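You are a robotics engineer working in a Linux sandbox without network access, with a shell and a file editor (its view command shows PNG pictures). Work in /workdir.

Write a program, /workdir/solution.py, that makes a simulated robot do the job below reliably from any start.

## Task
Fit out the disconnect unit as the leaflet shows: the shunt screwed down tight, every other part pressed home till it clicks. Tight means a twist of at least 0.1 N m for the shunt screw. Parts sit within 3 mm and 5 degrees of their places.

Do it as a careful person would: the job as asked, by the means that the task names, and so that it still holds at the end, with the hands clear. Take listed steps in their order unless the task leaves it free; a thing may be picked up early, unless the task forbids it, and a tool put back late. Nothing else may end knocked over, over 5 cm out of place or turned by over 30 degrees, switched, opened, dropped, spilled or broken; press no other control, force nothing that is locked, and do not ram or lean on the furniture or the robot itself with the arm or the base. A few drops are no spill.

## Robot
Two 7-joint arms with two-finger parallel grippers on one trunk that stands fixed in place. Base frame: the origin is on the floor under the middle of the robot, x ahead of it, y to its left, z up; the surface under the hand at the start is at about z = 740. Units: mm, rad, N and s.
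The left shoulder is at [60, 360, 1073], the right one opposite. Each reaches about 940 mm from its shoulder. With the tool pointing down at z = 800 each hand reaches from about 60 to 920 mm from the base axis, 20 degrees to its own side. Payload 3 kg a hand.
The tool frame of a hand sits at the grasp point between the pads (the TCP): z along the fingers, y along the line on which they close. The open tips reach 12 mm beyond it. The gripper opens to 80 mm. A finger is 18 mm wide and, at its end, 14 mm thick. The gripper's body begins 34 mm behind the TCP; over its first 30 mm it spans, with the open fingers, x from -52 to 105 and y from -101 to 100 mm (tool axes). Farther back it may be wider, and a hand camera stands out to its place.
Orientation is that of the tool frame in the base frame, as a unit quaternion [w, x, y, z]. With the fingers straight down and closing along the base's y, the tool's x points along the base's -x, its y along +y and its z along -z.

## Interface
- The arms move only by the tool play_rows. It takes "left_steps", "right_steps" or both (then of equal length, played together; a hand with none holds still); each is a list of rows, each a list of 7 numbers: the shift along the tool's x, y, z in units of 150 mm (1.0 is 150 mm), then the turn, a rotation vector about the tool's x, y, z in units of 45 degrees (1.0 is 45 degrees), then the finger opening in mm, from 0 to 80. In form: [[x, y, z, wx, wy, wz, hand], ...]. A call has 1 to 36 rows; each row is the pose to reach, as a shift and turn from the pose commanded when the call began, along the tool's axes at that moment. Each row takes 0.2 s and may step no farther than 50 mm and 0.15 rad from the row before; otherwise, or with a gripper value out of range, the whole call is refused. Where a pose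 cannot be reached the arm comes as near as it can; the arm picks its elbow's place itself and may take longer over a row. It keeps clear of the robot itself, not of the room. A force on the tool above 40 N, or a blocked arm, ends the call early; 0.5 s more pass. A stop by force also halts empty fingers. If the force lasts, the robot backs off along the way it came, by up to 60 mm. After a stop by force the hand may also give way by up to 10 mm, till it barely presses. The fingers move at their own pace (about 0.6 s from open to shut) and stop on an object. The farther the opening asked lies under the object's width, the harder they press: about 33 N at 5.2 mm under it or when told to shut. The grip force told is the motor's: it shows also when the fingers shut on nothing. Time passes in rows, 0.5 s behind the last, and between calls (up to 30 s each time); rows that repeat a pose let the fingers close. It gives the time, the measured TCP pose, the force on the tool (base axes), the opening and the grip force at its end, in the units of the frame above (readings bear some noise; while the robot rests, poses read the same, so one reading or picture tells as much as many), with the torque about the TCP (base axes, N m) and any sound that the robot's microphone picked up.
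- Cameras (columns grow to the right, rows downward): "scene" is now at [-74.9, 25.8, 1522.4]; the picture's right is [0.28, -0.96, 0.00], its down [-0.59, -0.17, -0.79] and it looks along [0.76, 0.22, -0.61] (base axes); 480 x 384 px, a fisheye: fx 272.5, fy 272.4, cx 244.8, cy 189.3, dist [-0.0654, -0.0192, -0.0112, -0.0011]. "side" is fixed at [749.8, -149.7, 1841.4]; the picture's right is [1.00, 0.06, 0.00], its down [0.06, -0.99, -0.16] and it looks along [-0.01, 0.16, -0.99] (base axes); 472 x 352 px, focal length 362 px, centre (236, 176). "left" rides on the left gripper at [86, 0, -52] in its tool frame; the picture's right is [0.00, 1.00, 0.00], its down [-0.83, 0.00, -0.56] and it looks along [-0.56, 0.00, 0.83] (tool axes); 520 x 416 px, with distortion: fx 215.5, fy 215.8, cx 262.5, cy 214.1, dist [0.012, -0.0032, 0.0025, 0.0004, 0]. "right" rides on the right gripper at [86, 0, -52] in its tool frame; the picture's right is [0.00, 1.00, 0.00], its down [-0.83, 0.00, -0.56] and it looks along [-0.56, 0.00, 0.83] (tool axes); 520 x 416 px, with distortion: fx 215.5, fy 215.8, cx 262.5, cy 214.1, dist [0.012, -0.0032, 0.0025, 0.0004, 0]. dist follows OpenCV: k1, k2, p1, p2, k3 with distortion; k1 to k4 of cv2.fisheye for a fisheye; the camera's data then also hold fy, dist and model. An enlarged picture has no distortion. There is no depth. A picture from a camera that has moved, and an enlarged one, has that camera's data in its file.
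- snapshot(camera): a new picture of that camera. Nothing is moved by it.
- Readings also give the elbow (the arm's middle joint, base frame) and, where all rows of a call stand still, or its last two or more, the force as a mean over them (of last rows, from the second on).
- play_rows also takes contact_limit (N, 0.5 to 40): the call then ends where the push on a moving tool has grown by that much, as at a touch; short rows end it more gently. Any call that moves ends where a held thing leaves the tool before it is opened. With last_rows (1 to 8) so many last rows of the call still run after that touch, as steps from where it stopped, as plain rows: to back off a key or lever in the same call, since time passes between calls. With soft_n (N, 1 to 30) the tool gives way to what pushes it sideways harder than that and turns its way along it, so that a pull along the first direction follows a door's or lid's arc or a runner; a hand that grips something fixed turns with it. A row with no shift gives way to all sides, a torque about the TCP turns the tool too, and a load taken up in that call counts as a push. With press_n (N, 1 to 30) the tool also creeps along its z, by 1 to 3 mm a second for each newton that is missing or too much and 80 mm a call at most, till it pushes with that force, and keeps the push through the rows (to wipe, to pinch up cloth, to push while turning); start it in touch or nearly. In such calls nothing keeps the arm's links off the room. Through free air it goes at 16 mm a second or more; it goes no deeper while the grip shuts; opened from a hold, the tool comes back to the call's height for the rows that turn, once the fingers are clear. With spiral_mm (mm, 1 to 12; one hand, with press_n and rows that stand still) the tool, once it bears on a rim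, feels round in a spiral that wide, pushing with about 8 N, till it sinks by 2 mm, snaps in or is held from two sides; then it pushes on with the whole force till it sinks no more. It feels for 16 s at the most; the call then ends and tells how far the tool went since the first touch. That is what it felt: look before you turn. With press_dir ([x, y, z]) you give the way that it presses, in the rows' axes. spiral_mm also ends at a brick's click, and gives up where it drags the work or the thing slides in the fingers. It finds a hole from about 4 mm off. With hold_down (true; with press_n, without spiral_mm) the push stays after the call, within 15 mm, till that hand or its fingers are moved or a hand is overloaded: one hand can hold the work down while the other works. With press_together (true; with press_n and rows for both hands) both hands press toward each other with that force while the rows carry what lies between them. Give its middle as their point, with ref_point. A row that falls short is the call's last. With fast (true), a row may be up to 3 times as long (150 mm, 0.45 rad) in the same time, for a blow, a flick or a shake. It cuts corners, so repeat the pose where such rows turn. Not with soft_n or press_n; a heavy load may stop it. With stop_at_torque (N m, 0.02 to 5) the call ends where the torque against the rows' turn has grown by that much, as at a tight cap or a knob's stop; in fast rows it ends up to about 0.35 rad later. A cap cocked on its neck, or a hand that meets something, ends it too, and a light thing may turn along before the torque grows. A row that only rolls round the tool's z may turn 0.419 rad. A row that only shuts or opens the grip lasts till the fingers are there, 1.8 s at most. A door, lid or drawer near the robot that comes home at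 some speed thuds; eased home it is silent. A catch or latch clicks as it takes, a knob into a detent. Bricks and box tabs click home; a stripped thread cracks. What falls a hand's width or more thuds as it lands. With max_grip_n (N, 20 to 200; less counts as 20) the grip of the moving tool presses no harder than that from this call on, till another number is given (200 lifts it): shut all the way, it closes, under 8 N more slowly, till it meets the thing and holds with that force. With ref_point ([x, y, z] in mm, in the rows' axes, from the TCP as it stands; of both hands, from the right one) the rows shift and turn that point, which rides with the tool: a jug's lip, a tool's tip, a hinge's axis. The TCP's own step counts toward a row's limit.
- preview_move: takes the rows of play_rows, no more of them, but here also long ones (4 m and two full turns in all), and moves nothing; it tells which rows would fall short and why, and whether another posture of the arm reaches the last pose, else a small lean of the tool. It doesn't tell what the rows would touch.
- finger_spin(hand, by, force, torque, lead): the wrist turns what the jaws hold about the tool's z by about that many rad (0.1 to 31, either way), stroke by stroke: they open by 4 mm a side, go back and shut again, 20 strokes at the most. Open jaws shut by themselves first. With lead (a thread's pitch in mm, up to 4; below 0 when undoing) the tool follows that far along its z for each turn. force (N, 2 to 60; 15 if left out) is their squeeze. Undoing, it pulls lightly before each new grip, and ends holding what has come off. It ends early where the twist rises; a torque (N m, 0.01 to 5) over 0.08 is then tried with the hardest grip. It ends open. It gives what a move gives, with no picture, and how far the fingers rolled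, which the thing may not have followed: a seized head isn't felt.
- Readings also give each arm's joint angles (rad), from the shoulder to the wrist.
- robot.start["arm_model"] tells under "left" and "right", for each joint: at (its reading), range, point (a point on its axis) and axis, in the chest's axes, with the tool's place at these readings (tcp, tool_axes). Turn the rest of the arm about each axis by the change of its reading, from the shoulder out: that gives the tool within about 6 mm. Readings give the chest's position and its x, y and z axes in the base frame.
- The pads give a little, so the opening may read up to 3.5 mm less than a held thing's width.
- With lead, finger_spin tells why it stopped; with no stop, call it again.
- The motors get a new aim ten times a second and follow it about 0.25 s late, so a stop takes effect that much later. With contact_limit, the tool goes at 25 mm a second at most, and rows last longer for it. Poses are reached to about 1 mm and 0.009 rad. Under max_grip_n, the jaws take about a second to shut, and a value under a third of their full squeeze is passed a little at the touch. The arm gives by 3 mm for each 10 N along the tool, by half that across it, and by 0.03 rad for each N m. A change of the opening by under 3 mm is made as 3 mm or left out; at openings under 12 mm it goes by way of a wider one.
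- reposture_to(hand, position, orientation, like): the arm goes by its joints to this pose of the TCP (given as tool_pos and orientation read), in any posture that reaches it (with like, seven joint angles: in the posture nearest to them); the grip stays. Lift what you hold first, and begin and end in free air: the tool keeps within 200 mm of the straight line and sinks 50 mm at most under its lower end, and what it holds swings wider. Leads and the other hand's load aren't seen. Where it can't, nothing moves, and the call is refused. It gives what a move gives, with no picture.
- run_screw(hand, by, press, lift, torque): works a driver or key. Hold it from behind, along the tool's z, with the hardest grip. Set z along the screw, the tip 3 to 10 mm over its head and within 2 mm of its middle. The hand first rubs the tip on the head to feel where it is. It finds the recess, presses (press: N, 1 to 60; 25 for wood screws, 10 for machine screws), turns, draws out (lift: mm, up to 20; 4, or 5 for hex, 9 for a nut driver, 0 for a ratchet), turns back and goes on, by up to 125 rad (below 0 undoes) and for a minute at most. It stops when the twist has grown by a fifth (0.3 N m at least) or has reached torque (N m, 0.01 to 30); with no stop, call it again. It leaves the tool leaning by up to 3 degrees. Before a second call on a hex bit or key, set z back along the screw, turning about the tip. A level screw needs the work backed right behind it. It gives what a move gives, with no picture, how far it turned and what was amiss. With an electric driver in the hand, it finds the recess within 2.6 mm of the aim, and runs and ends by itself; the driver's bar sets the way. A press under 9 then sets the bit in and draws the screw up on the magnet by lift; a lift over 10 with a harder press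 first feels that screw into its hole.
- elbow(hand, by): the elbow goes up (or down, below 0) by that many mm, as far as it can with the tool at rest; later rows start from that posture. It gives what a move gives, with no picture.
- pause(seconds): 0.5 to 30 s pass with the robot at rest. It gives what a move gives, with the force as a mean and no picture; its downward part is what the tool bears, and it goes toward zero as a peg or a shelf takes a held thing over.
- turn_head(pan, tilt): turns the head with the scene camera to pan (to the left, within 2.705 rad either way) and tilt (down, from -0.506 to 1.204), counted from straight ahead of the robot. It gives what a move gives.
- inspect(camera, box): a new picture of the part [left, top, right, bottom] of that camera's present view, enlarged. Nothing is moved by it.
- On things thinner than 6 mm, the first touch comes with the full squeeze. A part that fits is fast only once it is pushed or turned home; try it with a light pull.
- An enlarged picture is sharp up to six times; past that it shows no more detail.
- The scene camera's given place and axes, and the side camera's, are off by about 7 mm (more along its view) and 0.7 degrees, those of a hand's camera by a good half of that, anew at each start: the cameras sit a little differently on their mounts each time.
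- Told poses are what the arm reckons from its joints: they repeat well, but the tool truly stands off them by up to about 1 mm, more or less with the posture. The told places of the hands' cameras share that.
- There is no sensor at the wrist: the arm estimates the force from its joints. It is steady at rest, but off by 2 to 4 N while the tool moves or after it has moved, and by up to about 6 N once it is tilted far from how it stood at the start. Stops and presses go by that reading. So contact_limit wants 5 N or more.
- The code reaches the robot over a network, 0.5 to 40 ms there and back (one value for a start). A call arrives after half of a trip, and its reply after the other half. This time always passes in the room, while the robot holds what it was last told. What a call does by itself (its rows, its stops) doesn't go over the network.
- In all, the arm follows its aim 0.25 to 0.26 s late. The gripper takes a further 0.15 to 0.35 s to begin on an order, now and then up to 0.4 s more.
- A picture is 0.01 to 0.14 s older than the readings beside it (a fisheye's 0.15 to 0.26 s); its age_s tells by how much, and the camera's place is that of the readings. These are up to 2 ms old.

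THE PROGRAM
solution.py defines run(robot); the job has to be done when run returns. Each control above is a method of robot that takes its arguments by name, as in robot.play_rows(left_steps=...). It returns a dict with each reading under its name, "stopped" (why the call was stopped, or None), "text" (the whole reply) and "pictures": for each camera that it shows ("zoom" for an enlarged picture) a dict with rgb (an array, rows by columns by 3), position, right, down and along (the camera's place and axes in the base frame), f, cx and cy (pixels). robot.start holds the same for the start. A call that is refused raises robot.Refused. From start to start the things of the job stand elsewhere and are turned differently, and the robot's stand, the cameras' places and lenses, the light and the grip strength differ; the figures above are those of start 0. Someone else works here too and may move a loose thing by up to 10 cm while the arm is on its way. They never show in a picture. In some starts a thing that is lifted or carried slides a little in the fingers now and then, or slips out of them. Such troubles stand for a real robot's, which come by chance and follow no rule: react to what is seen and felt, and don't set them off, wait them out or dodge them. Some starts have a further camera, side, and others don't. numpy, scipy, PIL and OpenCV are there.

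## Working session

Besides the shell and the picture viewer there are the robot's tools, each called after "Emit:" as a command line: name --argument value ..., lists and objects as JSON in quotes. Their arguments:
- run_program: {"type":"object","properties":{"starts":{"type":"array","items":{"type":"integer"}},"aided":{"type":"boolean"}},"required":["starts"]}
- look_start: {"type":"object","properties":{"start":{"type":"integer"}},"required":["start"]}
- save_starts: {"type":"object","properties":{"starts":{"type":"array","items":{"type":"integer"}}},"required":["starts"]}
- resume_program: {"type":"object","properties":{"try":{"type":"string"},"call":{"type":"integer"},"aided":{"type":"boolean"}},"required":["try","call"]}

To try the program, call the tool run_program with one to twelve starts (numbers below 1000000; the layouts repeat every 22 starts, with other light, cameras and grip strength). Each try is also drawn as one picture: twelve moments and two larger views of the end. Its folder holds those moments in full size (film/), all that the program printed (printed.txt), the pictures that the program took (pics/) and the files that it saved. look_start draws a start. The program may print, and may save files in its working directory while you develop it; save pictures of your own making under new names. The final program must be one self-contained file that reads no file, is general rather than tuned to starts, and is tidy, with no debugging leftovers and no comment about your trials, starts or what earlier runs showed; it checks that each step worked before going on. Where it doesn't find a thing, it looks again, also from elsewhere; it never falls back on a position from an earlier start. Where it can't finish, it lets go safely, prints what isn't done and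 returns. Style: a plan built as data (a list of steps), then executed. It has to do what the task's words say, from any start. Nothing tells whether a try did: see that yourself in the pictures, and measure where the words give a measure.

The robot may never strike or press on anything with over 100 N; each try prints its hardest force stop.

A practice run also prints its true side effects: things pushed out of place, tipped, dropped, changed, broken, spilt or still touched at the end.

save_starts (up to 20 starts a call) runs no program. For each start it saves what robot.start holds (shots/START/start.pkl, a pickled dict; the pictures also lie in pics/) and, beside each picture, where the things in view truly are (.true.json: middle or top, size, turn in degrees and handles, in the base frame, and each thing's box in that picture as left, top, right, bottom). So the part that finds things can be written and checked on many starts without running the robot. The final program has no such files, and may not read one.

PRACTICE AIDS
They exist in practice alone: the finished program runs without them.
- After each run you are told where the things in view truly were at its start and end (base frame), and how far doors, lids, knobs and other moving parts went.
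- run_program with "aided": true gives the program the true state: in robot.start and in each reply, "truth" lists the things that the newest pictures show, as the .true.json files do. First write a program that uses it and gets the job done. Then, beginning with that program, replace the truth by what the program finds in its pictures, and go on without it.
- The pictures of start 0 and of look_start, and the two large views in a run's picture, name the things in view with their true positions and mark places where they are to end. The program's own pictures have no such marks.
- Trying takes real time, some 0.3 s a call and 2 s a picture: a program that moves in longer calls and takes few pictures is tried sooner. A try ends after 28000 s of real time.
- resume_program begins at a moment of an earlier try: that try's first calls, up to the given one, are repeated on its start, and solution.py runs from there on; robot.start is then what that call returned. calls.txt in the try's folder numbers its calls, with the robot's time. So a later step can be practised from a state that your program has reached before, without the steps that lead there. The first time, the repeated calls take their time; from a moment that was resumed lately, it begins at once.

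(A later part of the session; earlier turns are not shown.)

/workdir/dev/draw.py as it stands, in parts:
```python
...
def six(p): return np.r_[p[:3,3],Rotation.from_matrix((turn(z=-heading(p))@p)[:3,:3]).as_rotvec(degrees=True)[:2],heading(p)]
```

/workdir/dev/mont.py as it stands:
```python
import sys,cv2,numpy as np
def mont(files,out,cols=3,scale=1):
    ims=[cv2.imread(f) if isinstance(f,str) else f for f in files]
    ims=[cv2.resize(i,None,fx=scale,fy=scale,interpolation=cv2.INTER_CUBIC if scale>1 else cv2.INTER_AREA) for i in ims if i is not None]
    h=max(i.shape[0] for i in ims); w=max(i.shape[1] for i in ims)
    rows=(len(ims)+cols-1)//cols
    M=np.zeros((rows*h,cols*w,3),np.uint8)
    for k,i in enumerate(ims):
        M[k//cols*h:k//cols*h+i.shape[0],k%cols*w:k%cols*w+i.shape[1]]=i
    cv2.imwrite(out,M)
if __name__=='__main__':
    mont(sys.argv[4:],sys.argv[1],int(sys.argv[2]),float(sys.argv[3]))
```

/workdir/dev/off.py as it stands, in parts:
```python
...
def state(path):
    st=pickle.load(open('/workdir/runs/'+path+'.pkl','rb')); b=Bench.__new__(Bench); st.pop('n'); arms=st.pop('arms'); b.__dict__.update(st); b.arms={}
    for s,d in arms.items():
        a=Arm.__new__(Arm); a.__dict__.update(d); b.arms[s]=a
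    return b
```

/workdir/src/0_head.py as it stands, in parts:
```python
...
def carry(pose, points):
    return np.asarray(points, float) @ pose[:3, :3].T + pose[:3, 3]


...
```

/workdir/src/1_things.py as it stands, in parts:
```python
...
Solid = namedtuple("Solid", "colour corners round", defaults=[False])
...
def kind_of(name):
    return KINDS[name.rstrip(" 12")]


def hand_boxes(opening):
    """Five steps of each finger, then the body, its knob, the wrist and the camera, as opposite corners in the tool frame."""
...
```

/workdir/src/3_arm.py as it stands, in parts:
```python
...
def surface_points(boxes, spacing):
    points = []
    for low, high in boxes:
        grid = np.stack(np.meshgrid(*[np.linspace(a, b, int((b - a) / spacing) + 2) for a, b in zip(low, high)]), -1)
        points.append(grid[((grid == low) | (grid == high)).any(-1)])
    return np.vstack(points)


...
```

```bash
cd /workdir; ls dev; cat dev/h.py dev/snap.py dev/off.py dev/tr.sh dev/t4.py dev/draw.py; ls runs | tail -12
```

```text
draw.py
fit0.py
g_fing.py
g_parts.py
g_unit.py
g_unit2.py
h.py
lay.py
lib0.py
mont.py
mounts.pkl
mounts2.pkl
o1.py
o10.py
o11.py
o12.py
o13.py
o14.py
o15.py
o16.py
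o17.py
o18.py
o19.py
o2.py
o3.py
o4.py
o4b.py
o5.py
o6.py
o7.py
o8.py
o9.py
off.py
ortho.py
snap.py
summ.py
t1.py
t2.py
t3.py
t4.py
t_gather.py
tr.sh
unit.pkl
unit2.pkl


import pickle, time, os, re
np.set_printoptions(precision=2,suppress=True,linewidth=170)
class Spy:
    def __init__(s,r): s.r=r; s.start=r.start; s.Refused=r.Refused; s.n=0; s.t=0; s.verbose=False; s.last=None
    def __getattr__(s,k):
        f=getattr(s.r,k)
        def g(**kw):
            r=f(**kw); s.n+=1; s.t=r.get('time_s',s.t); s.last=r
            if k not in('inspect','snapshot','preview_move'):
                side=kw.get('hand') or ('left' if 'left_steps' in kw else 'right')
                o={a:(np.round(b,2).tolist() if a=='press_dir' else b) for a,b in kw.items() if not a.endswith('_steps') and a!='hand'}
                extra=' / '.join(l for l in r['text'].split('\n') if l.strip() and not re.match(r'(left|right)_|time_s|chest|head pan|\w+ joints allow',l))
                line=f"  [{s.n}] {s.t} {k} {side[0]} {o if o else ''} p{r[side+'_tool_pos']} F{r[side+'_wrist_force']} o{r[side+'_opening']} g{r[side+'_grip_force']} {extra}"
                open('trace.txt','a').write(line+'\n')
                if s.verbose and (o or r['stopped'] or 'sound' in r['text']): print(line)
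            return r
        return g
SPY=None; KEPT=[0]
def log(*a,keep=None):
    t=' '.join(str(x) for x in a)
    if keep is not None:
        KEPT[0]+=1; n='k%03d'%KEPT[0]; t+=' '+n
        sight,pose=keep; cv2.imwrite(n+'.jpg',drawn(sight,pose,k=1.5))
        p=sight.picture
        pickle.dump(dict(image=np.clip(p.image+.5,0,255).astype(np.uint8),focal=p.focal,centre=p.centre,tool=p.tool,opening=p.opening,mount=p.arm.mount,side=p.arm.side,pose=pose,screens=sight.screens,what=t),open(n+'.pkl','wb'))
    open('trace.txt','a').write(t+'\n')
    if SPY is None or SPY.verbose: print(t)
def save_state(bench,tag):
    st={k:v for k,v in bench.__dict__.items() if k not in('robot','arms')}
    st['arms']={s:{k:v for k,v in a.__dict__.items() if k not in('robot',)} for s,a in bench.arms.items()}
    st['n']=SPY.n
    pickle.dump(st,open('state_%s.pkl'%tag,'wb')); log('STATE',tag,'call',SPY.n,'t',SPY.t)
def load_state(robot,path):
    st=pickle.load(open(path,'rb')); b=Bench.__new__(Bench); SPY.n=st.pop('n'); arms=st.pop('arms'); b.__dict__.update(st); b.robot=robot; b.arms={}
    for s,d in arms.items():
        a=Arm.__new__(Arm); a.__dict__.update(d); a.robot=robot; b.arms[s]=a
    return b
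def spy(robot,verbose=True):
    global SPY
    SPY=Spy(robot); SPY.verbose=verbose; return SPY


def snap(arm,name,points=None,margin=10):
    p=arm.look(points,margin); cv2.imwrite(name+'.png',np.clip(p.image,0,255).astype(np.uint8)[:,:,::-1])
    pickle.dump(dict(image=np.clip(p.image+.5,0,255).astype(np.uint8),focal=p.focal,centre=p.centre,tool=p.tool,opening=p.opening,mount=arm.mount,side=arm.side,pose=p.tool@arm.hold if arm.held else None),open(name+'.pkl','wb'))

def truth(r,*keys):
    out=[]
    for t in r.get('truth',[]) if isinstance(r.get('truth'),list) else r.get('truth',{}).get('things',[]):
        if any(k in t['name'] for k in keys): out.append({k:v for k,v in t.items() if k not in('box','size','handles')})
    return out

NT=[0]
def on_trouble(bench):
    import traceback,sys
    NT[0]+=1; e=sys.exc_info()[1]
    log('TROUBLE',NT[0],e,'at',[f.name for f in traceback.extract_tb(e.__traceback__)][1:],'call',SPY.n)
    save_state(bench,'t%d'%NT[0])
# offline helpers: loads the built source, fake arms, drawing
import sys,glob,pickle,time,json
sys.path.insert(0,'/workdir/dev')
from mont import mont
src=''.join(open(f).read() for f in sorted(glob.glob('/workdir/src/[0-9]*.py')))
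exec(compile(src,'solution','exec'),globals())
exec(open('/workdir/dev/draw.py').read(),globals())
class FakeArm: pass
def oldpic(name,arm):
    p=pickle.load(open('/workdir/runs/006_start1/'+name+'.pkl','rb')); arm.opening=p['open']; arm.pose=shift(*p['tp']); arm.pose[:3,:3]=p['tR']
    return Picture(p,arm)
def startarm(s,side):
    class R: pass
    r=R(); r.start=pickle.load(open(f'/workdir/shots/{s}/start.pkl','rb')); return Arm(r,side)
def gathered(s):
    d=pickle.load(open(glob.glob(f'/workdir/runs/0[01][09]_start{s}/data.pkl')[0],'rb'))
    class R: pass
    r=R(); r.start=d['start']; arms={x:Arm(r,x) for x in ('right','left')}; pics={}
    for a in arms.values(): a.told_mount[:3,3]=86,0,-52
    for n,p in d.items():
        if n!='start':
            a=arms['right' if n.startswith('right') else 'left']; a.opening=p['open']; a.pose=camera_pose(p)@inv(a.told_mount); pics[n]=Picture(p,a); pics[n].raw=p['rgb'][:,:,::-1]
    return arms,pics,d['start']
def kept(path):
    d=pickle.load(open('/workdir/runs/'+path+'.pkl','rb')); p=Picture.__new__(Picture); a=FakeArm(); a.mount=d['mount']
    p.image=d['image'].astype(np.float32); p.focal=d['focal']; p.centre=d['centre']; p.tool=d['tool']; p.opening=d['opening']; p.arm=a
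    return p,d
def log(*a,**k): pass
class Refused(Exception): pass
def state(path):
    st=pickle.load(open('/workdir/runs/'+path+'.pkl','rb')); b=Bench.__new__(Bench); st.pop('n'); arms=st.pop('arms'); b.__dict__.update(st); b.arms={}
    for s,d in arms.items():
        a=Arm.__new__(Arm); a.__dict__.update(d); b.arms[s]=a
    return b
#!/bin/bash
# tr.sh RUN PATTERN [N] [W] [all]: lines of the trace from the first match on (call lines only with all)
f=/workdir/runs/$1/trace.txt
ex="^  \[|^unit|^STATE|^spot"; [ -n "$5" ] && ex="^unit|^STATE|^spot"
awk -v p="$2" '$0~p{on=1} on' $f | grep -v -E "$ex" | sed -E 's/ +/ /g; s/\[ /[/g; s/play_rows //; s/stops so far[^/]*//; s/the force on the tool changed.*/touch/; s/; the commanded.*//' | cut -c1-${4:-140} | head -${3:-20}
def run(robot):
    robot=spy(robot,False); b=load_state(robot,'/workdir/runs/021_start2/state_7.pkl')
    arm,place=fetch(b,'resistor',shift(25,37,45.4)); save_state(b,'over')
    def state(t): print(t,(arm.pose@arm.hold-place)[:3,3],arm.force,arm.clicks,[(t['centre'],t['yaw'],t['tilt']) for t in truth(robot.snapshot(camera='right'),'resistor')])
    arm.clicks=0; state('over'); lower(arm,place); state('touch')
    for f in (8,15,22,30,30):
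        arm.press(f,3); state(f)
    if not arm.clicks:
        arm.press(25,1,spiral_mm=2); state('spiral'); print(arm.reply['text'].split('head pan')[1])

np.set_printoptions(precision=2,suppress=True,linewidth=170)
def drawn(sight,pose,img=None,k=2,view=None):
    p=sight.picture
    if img is None: img=cv2.resize(np.clip(p.image,0,255).astype(np.uint8)[:,:,::-1],None,fx=k,fy=k,interpolation=cv2.INTER_CUBIC)
    img=np.ascontiguousarray(img)
    line=outline(sight,inv(p.camera)@pose if view is None else view)
    for q in line.pixels: cv2.circle(img,tuple(int(round(v*8)) for v in (q+.5)*k-.5),8,(255,0,255),-1,cv2.LINE_AA,3)
    return img
def six(p): return np.r_[p[:3,3],Rotation.from_matrix((turn(z=-heading(p))@p)[:3,:3]).as_rotvec(degrees=True)[:2],heading(p)]
024_start3
024_start4
024_start7
024_start8
025_start100
025_start101
025_start102
025_start103
025_start104
025_start105
025_start106
025_start107
```

```bash
cd /workdir && ls runs/025_start106 | head -80 | tr '\n' ' '; echo; dev/tr.sh 025_start106 "stand the first screw" 70 200 all
```

```text
calls.txt film film.png k001.jpg k001.pkl k002.jpg k002.pkl k003.jpg k003.pkl k004.jpg k004.pkl k005.jpg k005.pkl k006.jpg k006.pkl k007.jpg k007.pkl k008.jpg k008.pkl k009.jpg k009.pkl k010.jpg k010.pkl k011.jpg k011.pkl k012.jpg k012.pkl k013.jpg k013.pkl k014.jpg k014.pkl k015.jpg k015.pkl k016.jpg k016.pkl k017.jpg k017.pkl k018.jpg k018.pkl pics printed.txt solution.py state_0.pkl state_1.pkl state_2.pkl state_3.pkl state_t1.pkl state_t2.pkl state_t3.pkl state_t4.pkl state_t5.pkl state_t6.pkl trace.txt 
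== stand the first screw in the shunt
 [59] 97.4 r p[644.7, -344.7, 818.9] F[1.2, -0.6, 1.3] o19.6 g0.1 
measured screw 1 [-3.22 3.39 0.13 0. 0. 0.13] 0.91 k005
seen screw 1 [-3.22 3.39 0.13 0. 0. 0.13] tool [641.71 -341.44 774.63 0. -177. 89.98] 11
 [61] 98.2 r p[640.9, -341.3, 798.5] F[1.3, -1.2, 1.4] o19.6 g0.1 
 [62] 100.1 r {'contact_limit': 10} p[641.3, -341.5, 775.0] F[0.2, -4.9, 5.9] o19.7 g0.9 
 [63] 101.4 r p[641.0, -341.4, 775.2] F[-1.7, -3.2, 5.1] o9.6 g30.4 
 [64] 102.7 r p[641.1, -341.5, 790.9] F[-0.3, -1.3, 0.9] o0.0 g23.9 stopped in row 3 (right hand): the held thing left the tool
TROUBLE 1 the right arm was stopped: stopped in row 3 (right hand): the held thing left the tool
 [65] 103.8 l p[440.0, 420.2, 1089.7] F[-0.1, -0.4, -0.4] o76.3 g0.1 
 [66] 104.9 r p[641.1, -341.5, 790.7] F[-0.5, -1.2, 0.7] o0.0 g24.5 
 [67] 106.6 r p[641.1, -341.7, 826.2] F[1.9, -2.4, 1.7] o0.0 g24.3 
== stand the first screw in the shunt
 [68] 110.8 r p[642.4, -234.7, 1014.1] F[1.3, -1.9, 0.6] o80.0 g0.0 
 [71] 117.6 r p[642.6, -342.3, 819.6] F[1.4, -1.6, 1.0] o20.2 g0.0 
measured screw 1 [-0.2 0.36 0.16 0. -0. 0.07] 0.97 k006
seen screw 1 [-0.2 0.36 0.16 0. -0. 0.07] tool [642.14 -341.61 774.65 -0. -177. 90.1 ] 11
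 [73] 118.5 r p[642.2, -341.2, 799.7] F[-0.1, -3.3, 0.5] o20.2 g0.0 
 [74] 120.4 r {'contact_limit': 10} p[641.8, -341.7, 775.0] F[3.0, -3.2, -0.1] o20.2 g0.0 
 [75] 121.7 r p[641.7, -341.8, 775.1] F[2.8, -2.6, 0.6] o9.7 g31.1 
 [76] 122.8 r p[642.5, -341.8, 791.7] F[2.5, -3.0, 1.7] o9.7 g30.8 
 [77] 123.7 r p[642.4, -341.8, 821.7] F[1.2, -3.0, -0.1] o9.7 g30.9 
in hand screw 1 [-0.23 0.34 0.02 -0.05 -2.58 -0. ] 0.95 k007
 [79] 126.6 r p[733.1, -81.1, 844.2] F[2.5, -1.9, 1.3] o9.7 g30.6 
in hand screw 1 [1.09 -0.09 -1.3 0.04 -0.55 0. ] 0.77 k008
 [82] 128.0 r p[733.4, -80.4, 822.6] F[2.6, -2.5, 2.3] o9.7 g30.8 
 [83] 128.7 r p[733.3, -80.3, 822.8] F[2.5, -2.7, 1.6] o9.7 g30.8 
 [84] 129.4 r p[733.3, -80.3, 822.9] F[2.3, -2.8, 1.7] o9.7 g31.1 
 [85] 130.1 r p[732.3, -80.0, 822.9] F[2.3, -1.7, 1.3] o9.7 g30.9 
 [86] 131.7 r {'contact_limit': 7.0} p[733.2, -80.9, 808.5] F[1.7, -2.0, 1.5] o9.7 g31.2 stopped in row 5 (right hand): touch
lowered [0.28 -0.58 1.81] [1.7 -2. 1.5]
 [87] 133.2 r {'press_n': 7, 'press_dir': [-0.03, 0.18, 0.98]} p[733.2, -80.9, 808.5] F[1.1, -3.7, 8.4] o9.7 g31.2 
 [88] 134.2 r {'contact_limit': 7.0} p[733.1, -80.9, 808.5] F[4.5, -2.1, 1.8] o9.7 g31.2 stopped in row 2 (right hand): touch
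lowered [0.2 -0.58 1.81] [4.5 -2.1 1.8]
 [89] 135.0 r p[733.1, -80.3, 810.9] F[1.4, -2.5, 2.0] o9.7 g30.9 
 [90] 135.7 r p[733.3, -80.2, 810.6] F[1.8, -2.7, 1.2] o9.7 g30.7 
 [91] 136.4 r p[733.4, -80.4, 810.0] F[1.1, -2.4, 1.5] o9.8 g31.4 
 [92] 137.1 r p[733.5, -80.5, 810.4] F[-0.9, -1.6, 1.4] o9.7 g31.0 
 [93] 138.3 r {'contact_limit': 7.0} p[733.6, -80.6, 808.6] F[1.1, -1.6, 0.8] o9.7 g30.4 stopped in row 2 (right hand): touch
lowered [0.63 -0.27 1.91] [1.1 -1.6 0.8]
 [94] 139.8 r {'press_n': 7, 'press_dir': [-0.02, 0.18, 0.98]} p[733.7, -80.5, 808.6] F[-2.4, -3.1, 8.5] o9.7 g31.1 
 [95] 140.9 r {'contact_limit': 7.0} p[733.6, -80.5, 808.6] F[0.1, -2.0, 2.9] o9.7 g31.2 stopped in row 2 (right hand): touch
lowered [0.63 -0.17 1.91] [0.1 -2. 2.9]
 [96] 141.6 r p[732.3, -81.2, 810.3] F[1.8, -1.0, -0.3] o9.8 g30.2 
 [97] 142.3 r p[731.9, -79.8, 810.5] F[1.2, -2.4, 0.3] o9.7 g31.1 
 [98] 143.0 r p[731.9, -79.8, 810.5] F[1.4, -2.2, 0.4] o9.7 g31.0 
 [99] 143.7 r p[731.9, -79.8, 810.5] F[1.9, -2.3, 0.2] o9.7 g31.0 
 [100] 144.8 r {'contact_limit': 7.0} p[732.1, -79.9, 808.6] F[3.0, -3.4, 1.9] o9.6 g31.0 stopped in row 2 (right hand): touch
lowered [-0.89 0.39 1.91] [3. -3.4 1.9]
 [101] 146.3 r {'press_n': 7, 'press_dir': [-0.03, 0.17, 0.98]} p[732.1, -80.4, 808.5] F[3.2, -4.9, 7.6] o9.6 g31.0 
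 [102] 147.5 r {'contact_limit': 7.0} p[731.8, -80.4, 808.6] F[0.6, -2.9, 2.7] o9.6 g31.2 stopped in row 2 (right hand): touch
lowered [-1.15 -0.09 1.91] [0.6 -2.9 2.7]
 [103] 148.2 r p[732.0, -79.5, 810.4] F[1.8, -3.5, 1.0] o9.6 g31.3 
 [104] 148.9 r p[732.9, -79.0, 810.8] F[1.3, -3.2, 0.2] o9.6 g30.9 
 [105] 150.1 r {'contact_limit': 7.0} p[733.3, -78.2, 808.6] F[-1.3, -4.4, 8.5] o9.7 g31.2 stopped in row 2 (right hand): touch
lowered [0.36 2.1 1.91] [-1.3 -4.4 8.5]
 [106] 151.6 r {'press_n': 7, 'press_dir': [-0.03, 0.18, 0.98]} p[732.8, -78.7, 808.5] F[2.1, -3.6, 7.9] o9.7 g30.8 
 [107] 152.5 r {'contact_limit': 7.0} p[732.4, -79.0, 809.0] F[0.9, -2.2, 2.0] o9.7 g31.1 stopped in row 2 (right hand): touch
lowered [-0.55 1.31 2.31] [0.9 -2.2 2. ]
 [108] 153.2 r p[732.3, -79.6, 810.1] F[2.1, 2.8, -0.9] o9.7 g31.3 
 [109] 153.9 r p[733.4, -83.1, 813.0] F[1.8, -2.5, 2.0] o9.7 g31.2 
 [110] 154.7 r p[732.7, -81.9, 810.9] F[3.2, -2.3, 0.8] o9.7 g31.4 
 [111] 155.3 r p[732.9, -82.0, 811.1] F[3.2, -2.4, 1.0] o9.7 g31.1 
 [112] 156.2 r p[733.1, -81.2, 810.4] F[1.6, -3.1, 2.2] o9.7 g31.4 
 [113] 157.4 r {'contact_limit': 7.0} p[732.9, -80.7, 809.1] F[-0.1, -2.7, 1.9] o9.7 g30.8 stopped in row 2 (right hand): touch
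lowered [-0.03 -0.37 2.41] [-0.1 -2.7 1.9]
 [114] 158.9 r {'press_n': 7, 'press_dir': [-0.02, 0.18, 0.98]} p[732.8, -81.2, 808.7] F[-1.6, -2.6, 6.3] o9.7 g31.3 
 [115] 159.9 r {'contact_limit': 7.0} p[732.8, -81.3, 808.7] F[-0.2, -3.1, 2.1] o9.7 g30.8 stopped in row 2 (right hand): touch
lowered [-0.12 -0.94 2. ] [-0.2 -3.1 2.1]
 [116] 160.6 r p[733.3, -79.3, 810.3] F[0.7, -3.3, 0.4] o9.7 g31.2 
```

```bash
cd /workdir && dev/tr.sh 025_start106 "TROUBLE 2" 70 170 all | grep -v "contact_limit\|press_n" | head -50; cat runs/025_start106/printed.txt | tail -20
```

```text
TROUBLE 2 the screw 1 does not sink into its place at ['lay_in', 'sink'] call 144
 [145] 188.0 l p[439.9, 420.2, 1089.7] F[-0.2, -0.4, -0.4] o76.3 g0.2 
 [146] 189.1 r p[734.6, -82.1, 808.6] F[-1.1, -2.4, 3.0] o9.6 g30.8 
 [147] 190.9 r p[735.0, -82.8, 842.8] F[0.3, -1.3, -0.4] o9.6 g30.8 
== stand the first screw in the shunt
in hand screw 1 [-0.03 -0.02 -2.3 -0.04 -3.44 -0.01] 0.7 k010
 [149] 195.6 r p[740.5, -279.8, 771.5] F[1.0, -2.8, 3.1] o9.6 g30.8 
lowered [1.34 0.54 0.61] [1. -2.4 1.7]
 [151] 198.5 r p[740.8, -279.6, 757.8] F[0.8, -2.5, 1.5] o14.6 g0.2 
 [152] 199.6 r p[740.6, -280.0, 777.5] F[0.0, -0.6, 2.1] o14.6 g0.1 
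 [153] 200.3 r p[739.7, -279.7, 801.7] F[1.9, -1.5, 0.4] o14.6 g0.1 
 [154] 204.5 r p[739.4, -280.0, 805.1] F[1.8, 0.8, 0.7] o19.6 g0.1 
measured screw 1 [-2.3 -10.49 -0.03 -0. -0. -0.01] 0.37 k011
 [156] 208.1 r p[640.1, -235.2, 1012.7] F[-0.5, -5.2, 2.4] o79.6 g0.1 
 [157] 208.8 r p[642.4, -234.6, 1013.9] F[1.3, -3.3, 1.8] o79.6 g0.2 
 [163] 216.1 r p[644.4, -285.2, 885.9] F[1.3, 2.0, 1.4] o20.4 g0.0 
 [164] 219.4 r p[645.4, -312.1, 819.6] F[3.0, -2.0, 2.7] o20.4 g0.1 
measured screw 1 [2.36 -3.18 -0.31 -0.01 0.01 0.08] 0.0 k012
 [166] 225.1 r p[643.2, -260.7, 947.3] F[1.5, -1.7, 0.7] o80.0 g0.2 
 [167] 228.4 r p[642.6, -235.5, 1014.1] F[-0.5, -2.9, 0.0] o80.0 g0.0 
 [172] 235.7 r p[643.8, -285.6, 886.5] F[2.5, -0.7, 2.7] o20.5 g0.0 
 [173] 239.0 r p[644.5, -312.0, 819.4] F[1.3, -2.0, 1.9] o20.5 g0.1 
measured screw 1 [2.53 -3.37 0.03 -0.01 0.01 1.18] 0.0 k013
 [175] 244.8 r p[643.4, -261.1, 947.1] F[0.6, -3.4, 1.4] o80.0 g0.2 
 [176] 248.1 r p[642.8, -235.1, 1014.3] F[1.0, -1.8, 0.1] o80.0 g0.0 
 [182] 255.4 r p[644.2, -285.8, 886.4] F[0.8, -2.5, 3.4] o19.6 g0.0 
 [183] 258.8 r p[644.8, -312.1, 819.9] F[1.0, -1.4, 2.6] o19.6 g0.0 
measured screw 1 [2.32 -3.63 0.08 -0. 0. -0.07] 0.84 k014
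seen screw 1 [2.32 -3.63 0.08 -0. 0. -0.07] tool [646.45 -315.52 774.58 -0. -180. -60.08] 11
 [185] 259.6 r p[647.2, -315.0, 799.7] F[1.9, -3.7, 0.2] o19.6 g0.1 
 [187] 262.8 r p[647.5, -315.1, 774.7] F[2.6, -2.3, 1.9] o9.7 g31.4 
 [188] 263.9 r p[646.8, -315.1, 791.6] F[0.8, -0.9, 0.0] o9.7 g30.6 
 [189] 264.8 r p[646.8, -315.6, 821.8] F[1.8, -1.0, 2.1] o9.6 g30.6 
in hand screw 1 [4.96 0.67 -1.14 -0.23 -4.85 0.1 ] 0.93 k015
 [191] 268.2 r p[734.4, -85.6, 843.7] F[1.1, -1.5, 2.7] o9.6 g31.0 
in hand screw 1 [0.03 0.11 0.93 -0.04 -3.05 0.02] 0.78 k016
 [194] 270.0 r p[734.9, -87.1, 823.7] F[1.0, -0.7, 1.3] o9.6 g30.6 
 [195] 270.7 r p[734.8, -86.9, 823.7] F[1.3, -0.5, 1.4] o9.6 g30.9 
 [196] 271.4 r p[734.4, -87.8, 823.7] F[1.9, -1.5, 2.0] o9.6 g31.1 
 [197] 272.1 r p[734.4, -87.8, 823.9] F[1.8, -1.6, 1.8] o9.6 g31.2 
lowered [0.4 0.18 1.66] [0.9 -2.3 2.8]
lowered [0.01 0.28 1.66] [2.9 -1.5 2.5]
 [201] 278.1 r p[733.4, -87.0, 808.4] F[3.0, -2.5, 3.0] o14.6 g0.2 
 [202] 279.2 r p[733.8, -87.9, 827.9] F[0.2, -0.2, 0.4] o14.6 g0.1 
 [203] 279.9 r p[733.3, -88.0, 852.4] F[2.0, -1.8, 0.2] o14.6 g0.1 
 [204] 280.6 r p[734.7, -87.0, 854.0] F[2.1, -0.9, 0.7] o14.6 g0.0 
== stand the second screw in the shunt
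 [205] 287.0 r p[646.7, -315.1, 821.7] F[0.4, -1.3, -0.6] o19.7 g0.1 
 [206] 287.7 r p[646.7, -314.5, 819.4] F[2.4, -2.6, 0.4] o19.7 g0.0 
measured screw 2 [-2.93 -2.36 -0.07 -0. -0. -0.15] 0.18 k018
stand the first screw in the shunt: the right arm was stopped: stopped in row 3 (right hand): the held thing left the tool; the commanded pose is now the measured one
stand the first screw in the shunt: the screw 1 does not sink into its place
stand the second screw in the shunt: the screw 2 is not to be found
stand the second screw in the shunt: the screw 2 is not to be found
stand the second screw in the shunt: the screw 2 is not to be found
stand the second screw in the shunt: the screw 2 is not to be found
Not done: stand the second screw in the shunt; tighten the first screw; tighten the second screw; put the driver back; press the resistor home; press the cartridge fuse home; press the white relay home; press the orange relay home; press the blue fuse home; press the red fuse home; press the cover home; press the service plug home
```

```bash
cd /workdir && python3 dev/mont.py view/a.png 4 0.5 runs/025_start106/k00{7,8,9}.jpg runs/025_start106/k01{0,1,2,3,4}.jpg
```

```text
(no output)
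```

View /workdir/view/a.png

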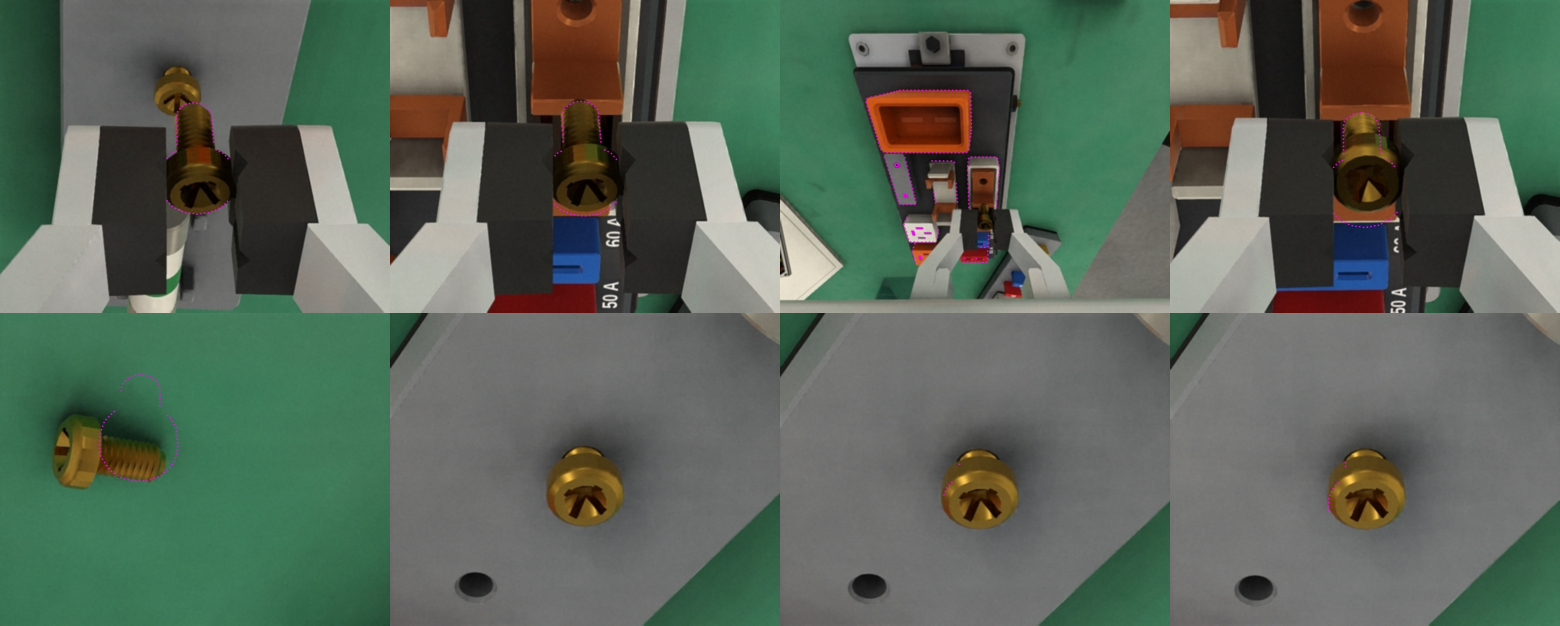

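```bash
cd /workdir && for r in runs/02[1-5]_start*; do echo "$r: $(grep -c 'left the tool' $r/trace.txt) $(grep '^in hand' $r/trace.txt | python3 -c "
import sys,re
out=[]
for l in sys.stdin:
    m=re.match(r'in hand (.*?) \[(.*?)\] ([\d.]+)',l); v=[float(x) for x in m.group(2).split()]
    if max(abs(v[0]),abs(v[2]))>1.8 or abs(v[4])>6: out.append('%s(%.1f,%.1f,%.0f|%s)'%(m.group(1)[:7],v[0],v[2],v[4],m.group(3)))
print(' '.join(out))
")"; done; grep -h "left the tool" runs/*/trace.txt | cut -c1-150 | head
```

```text
runs/021_start2: 0 resisto(1.9,-0.9,-1|0.72)
runs/022_start2: 0 
runs/023_start3: 0 
runs/023_start4: 0 
runs/023_start5: 0 
runs/023_start6: 0 
runs/023_start7: 0 cartrid(-1.2,-2.6,-3|0.55)
runs/023_start8: 0 
runs/024_start3: 0 screw 2(0.4,0.9,-8|0.82)
runs/024_start4: 2 screw 2(-0.2,7.4,0|0.42) screw 2(0.3,8.8,1|0.44) screw 2(0.2,8.9,1|0.43) screw 2(1.1,7.2,6|0.47)
runs/024_start7: 0 
runs/024_start8: 2 
runs/025_start100: 0 
runs/025_start101: 0 resisto(2.1,-1.8,-0|0.99)
runs/025_start102: 0 
runs/025_start103: 0 
runs/025_start104: 0 screw 1(-2.2,1.5,-1|0.86)
runs/025_start105: 0 
runs/025_start106: 2 screw 1(-0.0,-2.3,-3|0.7) screw 1(5.0,-1.1,-5|0.93)
runs/025_start107: 0 screw 2(0.8,-2.4,4|0.82) resisto(8.5,-2.5,0|0.98)
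  [126] 170.5 play_rows r  p[680.6, -281.0, 775.9] F[-0.1, -0.4, 1.7] o0.0 g28.9 stops so far: 2, the hardest at 40 N / stopped in row 6 (right hand):
TROUBLE 5 the right arm was stopped: stopped in row 6 (right hand): the held thing left the tool; the commanded pose is now the measured one at ['clea
  [105] 108.3 play_rows r  p[734.0, -54.9, 826.3] F[-0.6, 2.1, -1.1] o22.9 g0.1 stopped in row 3 (right hand): the held thing left the tool; the comma
TROUBLE 1 the right arm was stopped: stopped in row 3 (right hand): the held thing left the tool; the commanded pose is now the measured one at ['lay_
  [64] 102.7 play_rows r  p[641.1, -341.5, 790.9] F[-0.3, -1.3, 0.9] o0.0 g23.9 stopped in row 3 (right hand): the held thing left the tool; the comma
TROUBLE 1 the right arm was stopped: stopped in row 3 (right hand): the held thing left the tool; the commanded pose is now the measured one at ['lay_
```

```bash
cd /workdir && dev/tr.sh 024_start8 "lay the shunt" 40 200 all; echo; dev/tr.sh 025_start107 "press the resistor" 40 170 all
```

```text
== lay the shunt in its nest
 [90] 88.4 l p[439.8, 420.4, 1090.5] F[2.9, -1.8, -0.2] o75.6 g0.0 
 [91] 94.2 r p[871.7, -254.3, 805.3] F[-1.6, 0.9, -1.9] o27.3 g0.0 
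measured shunt [0.9 3.41 -0.03 0.01 -0.03 -0.15] 1.0 k001
seen shunt [0.9 3.41 -0.03 0.01 -0.03 -0.15] tool [868.08 -255.05 760.7 0. -150.03 120.12] 18
 [93] 95.0 r p[868.4, -254.9, 785.1] F[-1.6, 1.5, -0.6] o27.3 g0.0 
 [94] 96.9 r {'contact_limit': 10} p[868.3, -254.9, 760.6] F[-1.5, 1.0, -0.2] o27.3 g0.1 
 [95] 98.2 r p[868.3, -254.9, 760.6] F[-1.5, 1.2, 0.3] o17.7 g30.7 
 [96] 99.4 r p[868.5, -254.6, 777.7] F[-0.6, 1.2, -2.9] o17.7 g30.8 
 [97] 100.3 r p[868.4, -254.6, 806.8] F[-1.2, -0.1, -3.3] o17.7 g31.5 
in hand shunt [0.07 -0.17 -0.11 0. -0.1 0.04] 0.99 k002
 [99] 104.0 r p[733.1, -54.4, 834.0] F[-0.5, 1.3, -2.2] o17.7 g30.4 
in hand shunt [-0.01 -0.01 -0. 0.03 -0.06 -0.05] 0.99 k003
 [102] 105.0 r p[734.1, -54.7, 812.4] F[0.4, 1.5, -2.0] o17.7 g31.5 
 [103] 105.9 r {'contact_limit': 7.0} p[733.7, -53.9, 808.4] F[0.1, 0.7, -0.4] o17.7 g30.8 
lowered [-0.2 0.53 -0.71] [0.1 0.7 -0.4]
 [104] 107.0 r p[733.5, -53.8, 806.5] F[-5.4, 0.7, 0.0] o26.0 g19.6 
 [105] 108.3 r p[734.0, -54.9, 826.3] F[-0.6, 2.1, -1.1] o22.9 g0.1 stopped in row 3 (right hand): the held thing left the tool
TROUBLE 1 the right arm was stopped: stopped in row 3 (right hand): the held thing left the tool
 [106] 109.4 l p[440.3, 420.6, 1090.4] F[3.6, 0.0, 0.6] o75.6 g0.2 
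 [107] 110.5 r p[734.1, -54.5, 825.9] F[-0.4, 2.0, -0.9] o22.9 g0.2 
 [108] 112.3 r p[734.6, -54.7, 861.3] F[-0.6, 1.4, -1.8] o22.9 g0.0 
== lay the shunt in its nest
 [109] 116.3 r p[732.9, -55.8, 852.5] F[0.1, 0.6, -1.0] o34.7 g0.1 
measured shunt [0.41 0.55 -0.25 0.03 -0.04 -0.3 ] 0.71 k005
seen shunt [0.41 0.55 -0.25 0.03 -0.04 -0.3 ] tool [733.22 -55.76 807.34 -0. -179.97 179.85] 26
 [111] 117.1 r p[733.1, -55.3, 832.6] F[-1.4, 1.5, 0.8] o34.7 g0.1 
 [112] 119.0 r {'contact_limit': 10} p[733.4, -55.5, 807.5] F[0.2, 0.4, 2.5] o34.7 g0.0 
 [113] 120.4 r p[733.4, -55.5, 807.8] F[0.8, 0.2, 0.9] o25.4 g30.8 
 [114] 121.5 r p[733.8, -55.4, 823.6] F[-0.6, 0.1, -1.4] o25.4 g30.6 
 [115] 122.4 r p[733.2, -55.3, 853.3] F[-0.5, 1.2, -2.6] o25.4 g31.1 
in hand shunt [-0.46 -0.15 0.23 -0.09 0.14 0.01] 0.93 k006
 [117] 123.4 r p[733.5, -55.1, 833.2] F[-0.4, 1.4, -1.8] o25.4 g31.2 
in hand shunt [-0.23 -0. 0.04 -0.02 1.15 -0.04] 0.99 k007
 [120] 124.4 r p[734.2, -56.7, 811.5] F[0.6, 0.7, -0.1] o25.4 g31.1 
 [121] 125.1 r p[733.9, -55.5, 811.4] F[0.2, 0.2, -0.9] o25.4 g31.2 
 [122] 125.8 r p[734.0, -55.6, 811.5] F[0.1, 0.2, -0.9] o25.4 g30.9 
 [123] 126.5 r p[734.0, -56.7, 810.9] F[0.0, 0.5, -1.1] o25.4 g31.6 
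 [124] 127.8 r {'contact_limit': 7.0} p[734.1, -56.2, 809.1] F[-0.2, 1.1, -0.7] o25.4 g30.9 stopped in row 2 (right hand): touch
lowered [-0.05 -0.04 1.25] [-0.2 1.1 -0.7]

== press the resistor home
 [205] 308.2 r p[660.1, 138.0, 817.9] F[-0.3, -2.2, -2.2] o23.0 g0.0 
 [206] 308.9 r p[659.4, 139.3, 820.6] F[-0.2, -1.1, -1.1] o23.0 g0.0 
measured resistor [-2.02 -2.02 0.06 0.07 0.04 0.5 ] 0.71 k038
seen resistor [-2.02 -2.02 0.06 0.07 0.04 0.5 ] tool [660.58 136.03 775.03 0.01 171.04 71.56] 14
 [208] 309.7 r p[661.2, 136.4, 800.9] F[-0.1, -2.1, -0.1] o23.0 g0.0 
 [209] 311.6 r {'contact_limit': 10} p[661.1, 136.3, 775.6] F[-0.4, -1.4, -1.2] o23.0 g0.2 
 [210] 312.9 r p[661.1, 136.3, 775.6] F[-0.3, -1.3, -1.4] o13.1 g40.2 
 [211] 314.1 r p[660.8, 135.8, 791.8] F[1.5, -1.5, -2.2] o13.1 g40.7 
 [212] 314.9 r p[660.6, 136.8, 822.5] F[1.2, -0.2, -2.7] o13.1 g40.0 
in hand resistor [8.54 -0.06 -2.53 -0.04 0.23 0.19] 0.98 k039
 [214] 319.0 r p[805.8, -66.0, 836.2] F[0.9, -0.2, -1.9] o13.1 g40.3 
in hand resistor [0.33 -0.1 -0.29 -0.03 0.37 0.15] 0.97 k040
 [217] 320.0 r p[805.8, -65.3, 815.9] F[-0.7, 0.1, -2.8] o13.1 g40.2 
 [218] 320.8 r p[806.8, -65.5, 813.7] F[0.1, -1.0, -3.1] o13.1 g39.8 
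 [219] 321.5 r p[807.0, -65.7, 814.0] F[0.7, -1.5, -2.9] o13.1 g39.6 
 [220] 322.2 r p[808.2, -64.5, 814.0] F[0.8, -1.7, -2.5] o13.1 g40.3 
 [221] 322.9 r p[807.1, -65.3, 814.0] F[0.2, -2.5, -2.2] o13.1 g40.4 
 [222] 324.1 r {'contact_limit': 7.0} p[807.0, -65.4, 810.5] F[0.4, -1.3, -2.0] o12.9 g39.7 stopped in row 4 (right hand): touch
lowered [-0.14 -0.13 7.81] [0.4 -1.3 -2. ]
 [223] 327.6 r {'press_n': 12, 'press_dir': [0.24, 0.18, 0.95]} p[806.8, -66.4, 803.8] F[0.1, -1.6, 11.0] o12.9 g40.1 heard: snap
pressed resistor 12 {} [-0.2 -1.13 1.11] [0.1 -1.6 11. ] 1
 [224] 329.4 r p[806.8, -66.4, 803.8] F[0.2, -1.9, -0.2] o18.1 g0.1 
 [225] 330.5 r p[804.6, -66.6, 814.1] F[-0.1, -1.5, -1.2] o18.1 g0.1 
 [226] 331.3 r p[804.2, -66.7, 839.6] F[1.0, -2.4, -1.7] o18.1 g0.1 
 [227] 332.0 r p[807.0, -66.1, 849.2] F[1.7, -0.6, -3.0] o18.1 g0.0 
== press the cartridge fuse home
 [228] 341.0 r p[634.6, -132.9, 820.8] F[0.3, -0.9, -0.5] o23.0 g0.0 
measured cartridge fuse [-8.12 5.63 0.68 -0. 0.01 -0.41] 0.96 k042
seen cartridge fuse [-8.12 5.63 0.68 -0. 0.01 -0.41] tool [629.72 -141.61 776.63 -0. -179.55 94.73] 14
 [230] 347.7 r p[630.6, -141.7, 821.6] F[0.2, -0.4, -0.2] o23.0 g0.0 
measured cartridge fuse [-0.13 0.1 0.22 -0. 0.03 0.12] 0.98 k043
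seen cartridge fuse [-0.13 0.1 0.22 -0. 0.03 0.12] tool [630.32 -141.69 776.89 -0. -179.95 94.85] 14
 [232] 348.5 r p[630.8, -141.6, 802.3] F[0.8, -2.3, -0.2] o23.0 g0.1 
 [233] 350.4 r {'contact_limit': 10} p[630.9, -141.9, 777.8] F[-0.2, -0.4, -0.4] o23.0 g0.1 
 [234] 352.1 r p[630.9, -141.9, 777.7] F[-0.7, -0.8, -0.2] o12.7 g39.9 
 [235] 353.2 r p[630.6, -141.9, 793.9] F[-0.2, -0.7, -2.2] o12.7 g39.6 
 [236] 354.1 r p[630.7, -142.0, 824.0] F[1.1, -0.1, -3.1] o12.7 g40.2 
in hand cartridge fuse [0.89 -0.39 -0.55 0.06 0.12 0.08] 0.99 k044
 [238] 357.2 r p[769.7, -59.6, 830.5] F[1.1, -1.9, -1.5] o12.7 g39.7 
```

```bash
cd /workdir && dev/tr.sh 025_start100 "lay the shunt" 14 170; dev/tr.sh 025_start105 "lay the shunt" 10 170; ls runs/025_start100/film runs/025_start105/film | tr '\n' ' '; cat dev/o8.py; cat dev/mont.py
```

```text
== lay the shunt in its nest
measured shunt [-11.51 4.34 0.24 0. 0.04 -0.84] 0.36 k001
TROUBLE 1 no hand can get at the shunt at ['lay_in', 'fetch', 'pick', 'plan_grasp'] call 49
== lay the shunt in its nest
TROUBLE 2 no hand can get at the shunt at ['lay_in', 'fetch', 'pick', 'plan_grasp'] call 54
== lay the shunt in its nest
TROUBLE 3 no hand can get at the shunt at ['lay_in', 'fetch', 'pick', 'plan_grasp'] call 59
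== lay the shunt in its nest
TROUBLE 4 no hand can get at the shunt at ['lay_in', 'fetch', 'pick', 'plan_grasp'] call 64
== clear the hands
== lay the shunt in its nest
TROUBLE 1 no hand can get at the shunt at ['lay_in', 'fetch', 'pick', 'plan_grasp'] call 56
== lay the shunt in its nest
TROUBLE 2 no hand can get at the shunt at ['lay_in', 'fetch', 'pick', 'plan_grasp'] call 62
== lay the shunt in its nest
TROUBLE 3 no hand can get at the shunt at ['lay_in', 'fetch', 'pick', 'plan_grasp'] call 67
== lay the shunt in its nest
TROUBLE 4 no hand can get at the shunt at ['lay_in', 'fetch', 'pick', 'plan_grasp'] call 72
== clear the hands
runs/025_start100/film: 00_0s.png 01_17s.png 02_23s.png 03_35s.png 04_43s.png 05_58s.png 06_63s.png 07_80s.png 08_86s.png 09_103s.png 10_113s.png 11_130s.png  runs/025_start105/film: 00_0s.png 01_9s.png 02_22s.png 03_27s.png 04_44s.png 05_50s.png 06_66s.png 07_76s.png 08_87s.png 09_95s.png 10_115s.png 11_121s.png from off import *
def log(*a): pass
TN={'shunt':'copper shunt','screw 1':'shunt screw','screw 2':'shunt screw','cartridge fuse':'cartridge fuse','resistor':'precharge resistor','white relay':'heater relay','orange relay':'precharge relay','blue fuse':'large blade fuse','red fuse':'large blade fuse','cover':'clear cover','service plug':'service plug','driver':'electric cross screwdriver'}
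SEATS={'shunt':shift(5,-37,47.8),'screw 1':shift(31,-37,59.8),'screw 2':shift(-21,-37,59.8),'resistor':shift(25,37,45.4),'cartridge fuse':shift(10,0,50),'white relay':shift(-42,30,48),'orange relay':shift(-88,30,48),'blue fuse':shift(-62,-28,47),'red fuse':shift(-92,-28,47),'cover':shift(0,0,30),'service plug':shift(84,0,79)}
def truthbench(s):
    class R: pass
    r=R(); r.start=pickle.load(open(f'/workdir/shots/{s}/start.pkl','rb')); b=Bench(r)
    T={}
    for s2 in (s,s+22):
      for f in glob.glob(f'/workdir/shots/{s2}/pics/000_*.true.json'):
        for t in json.load(open(f))['things']:
            if s2==s or t['name'] not in T: T.setdefault(t['name'],{})[tuple(t['centre'])]=t
    b.poses['unit']=shift(769.5,-50,740)@turn(z=-90)
    for n,tn in TN.items():
        if tn not in T: print('missing',n); continue
        ts=sorted(T[tn].values(),key=lambda t:t['centre'][1]); t=ts[-1] if n in('red fuse','screw 1') else ts[0]
        b.note(n,shift(*t['centre'][:2],740+kind_of(n).rest)@turn(z=t['yaw']))
    if 'driver' in b.poses: b.note('block',raised(b.poses['driver'],-6))
    return b
if __name__=='__main__':
  for s in range(int(sys.argv[1]),int(sys.argv[2])):
    b=truthbench(s); out=[]; t=time.time()
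    for n,seat in SEATS.items():
        a=b.arms[kind_of(n).side]
        if n=='resistor':
            g=b.choose_grasp(a,n,b.poses['unit']@shift(-63,-28,47)); out.append('rest:'+('NONE' if g is None else 'w%d'%g.width))
            b.poses[n]=b.poses['unit']@shift(-63,-28,47); a=b.arms['right']
        g=b.choose_grasp(a,n,b.poses['unit']@seat)
        if g is None: out.append(n[:5]+':NONE'); b.poses[n]=b.poses['unit']@seat; continue
        tool=g.seat@inv(g.hold); yaw=a.yaw(tool); tilt=wrap(difference(turn(z=yaw),tool@turn(y=180))[4])
        out.append(f"{n[:5]}:{yaw:.0f}/{tilt:.0f}/w{g.width}/h{carry(inv(g.hold),[0,0,2])[2]:.0f}")
        b.poses[n]=g.seat; b.fitted.add(n)
    print(s,' '.join(out),'%.0fs'%(time.time()-t))
import sys,cv2,numpy as np
def mont(files,out,cols=3,scale=1):
    ims=[cv2.imread(f) if isinstance(f,str) else f for f in files]
    ims=[cv2.resize(i,None,fx=scale,fy=scale,interpolation=cv2.INTER_CUBIC if scale>1 else cv2.INTER_AREA) for i in ims if i is not None]
    h=max(i.shape[0] for i in ims); w=max(i.shape[1] for i in ims)
    rows=(len(ims)+cols-1)//cols
    M=np.zeros((rows*h,cols*w,3),np.uint8)
    for k,i in enumerate(ims):
        M[k//cols*h:k//cols*h+i.shape[0],k%cols*w:k%cols*w+i.shape[1]]=i
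    cv2.imwrite(out,M)
if __name__=='__main__':
    mont(sys.argv[4:],sys.argv[1],int(sys.argv[2]),float(sys.argv[3]))
```

```bash
cd /workdir && cat > dev/plot.py <<'EOF'
from off import *
def topview(b,extra=(),k=1.0):
    """top view: x up, y left"""
    W,H=int(1300*k),int(560*k); img=np.full((H,W,3),235,np.uint8)
    def px(p): return np.c_[(650-p[:,1])*k,(1090-p[:,0])*k].astype(np.int32)
    items=[(pose,[Solid(None,surface_points([bx],1e3)) for bx in boxes]) for pose,boxes in b.stands.values()]+[(p,kind_of(n).solids) for n,p in b.poses.items()]+list(extra)
    C={'dark':(40,40,40),'white':(255,255,255),'orange':(0,130,255),'red':(0,0,220),'blue':(220,80,0),'yellow':(0,200,220),'copper':(40,80,190),'brown':(70,120,170),'metal':(170,170,170),'window':(200,200,120),None:(150,150,150),'hand':(255,0,255)}
    sol=[(carry(p,s.corners),s.colour) for p,ss in items for s in ss]
    for c,col in sorted(sol,key=lambda e:e[0][:,2].max()):
        h=cv2.convexHull(px(c))
        if col=='hand': cv2.polylines(img,[h],True,C[col],1)
        else: cv2.fillPoly(img,[h],C[col]); cv2.polylines(img,[h],True,(0,0,0),1)
    return img
def hand(tool,opening): return (tool,[Solid('hand',surface_points([bx],1e3)) for bx in hand_boxes(opening)])
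EOF
cat > dev/o20.py <<'EOF'
from plot import *
ims=[]
for r in ('025_start100/state_1','025_start100/state_t1','025_start105/state_1'):
    b=state(r); print(r,{n:six(p)[[0,1,5]].round(0).tolist() for n,p in b.poses.items() if n in('shunt','block','service plug','cartridge fuse')})
    ims.append(topview(b,k=0.6))
mont(ims,'/workdir/view/a.png',2,1)
EOF
cd dev && python3 o20.py; grep -h "^spot shunt" ../runs/025_start100/trace.txt | tail -2
```

```text
025_start100/state_1 {'block': [854.0, -407.0, 66.0], 'shunt': [896.0, -269.0, 110.0], 'cartridge fuse': [623.0, -223.0, 102.0], 'service plug': [652.0, -357.0, 103.0]}
025_start100/state_t1 {'block': [854.0, -407.0, 66.0], 'cartridge fuse': [623.0, -223.0, 102.0], 'service plug': [652.0, -357.0, 103.0]}
025_start105/state_1 {'block': [905.0, -386.0, 76.0], 'shunt': [900.0, -135.0, 75.0], 'cartridge fuse': [694.0, -294.0, 63.0], 'service plug': [632.0, -416.0, 63.0]}
spot shunt [ 911.39 -323.77  738.54  109.54] 0.99
spot shunt [ 910.23 -323.63  739.82 -160.32] 0.16
```

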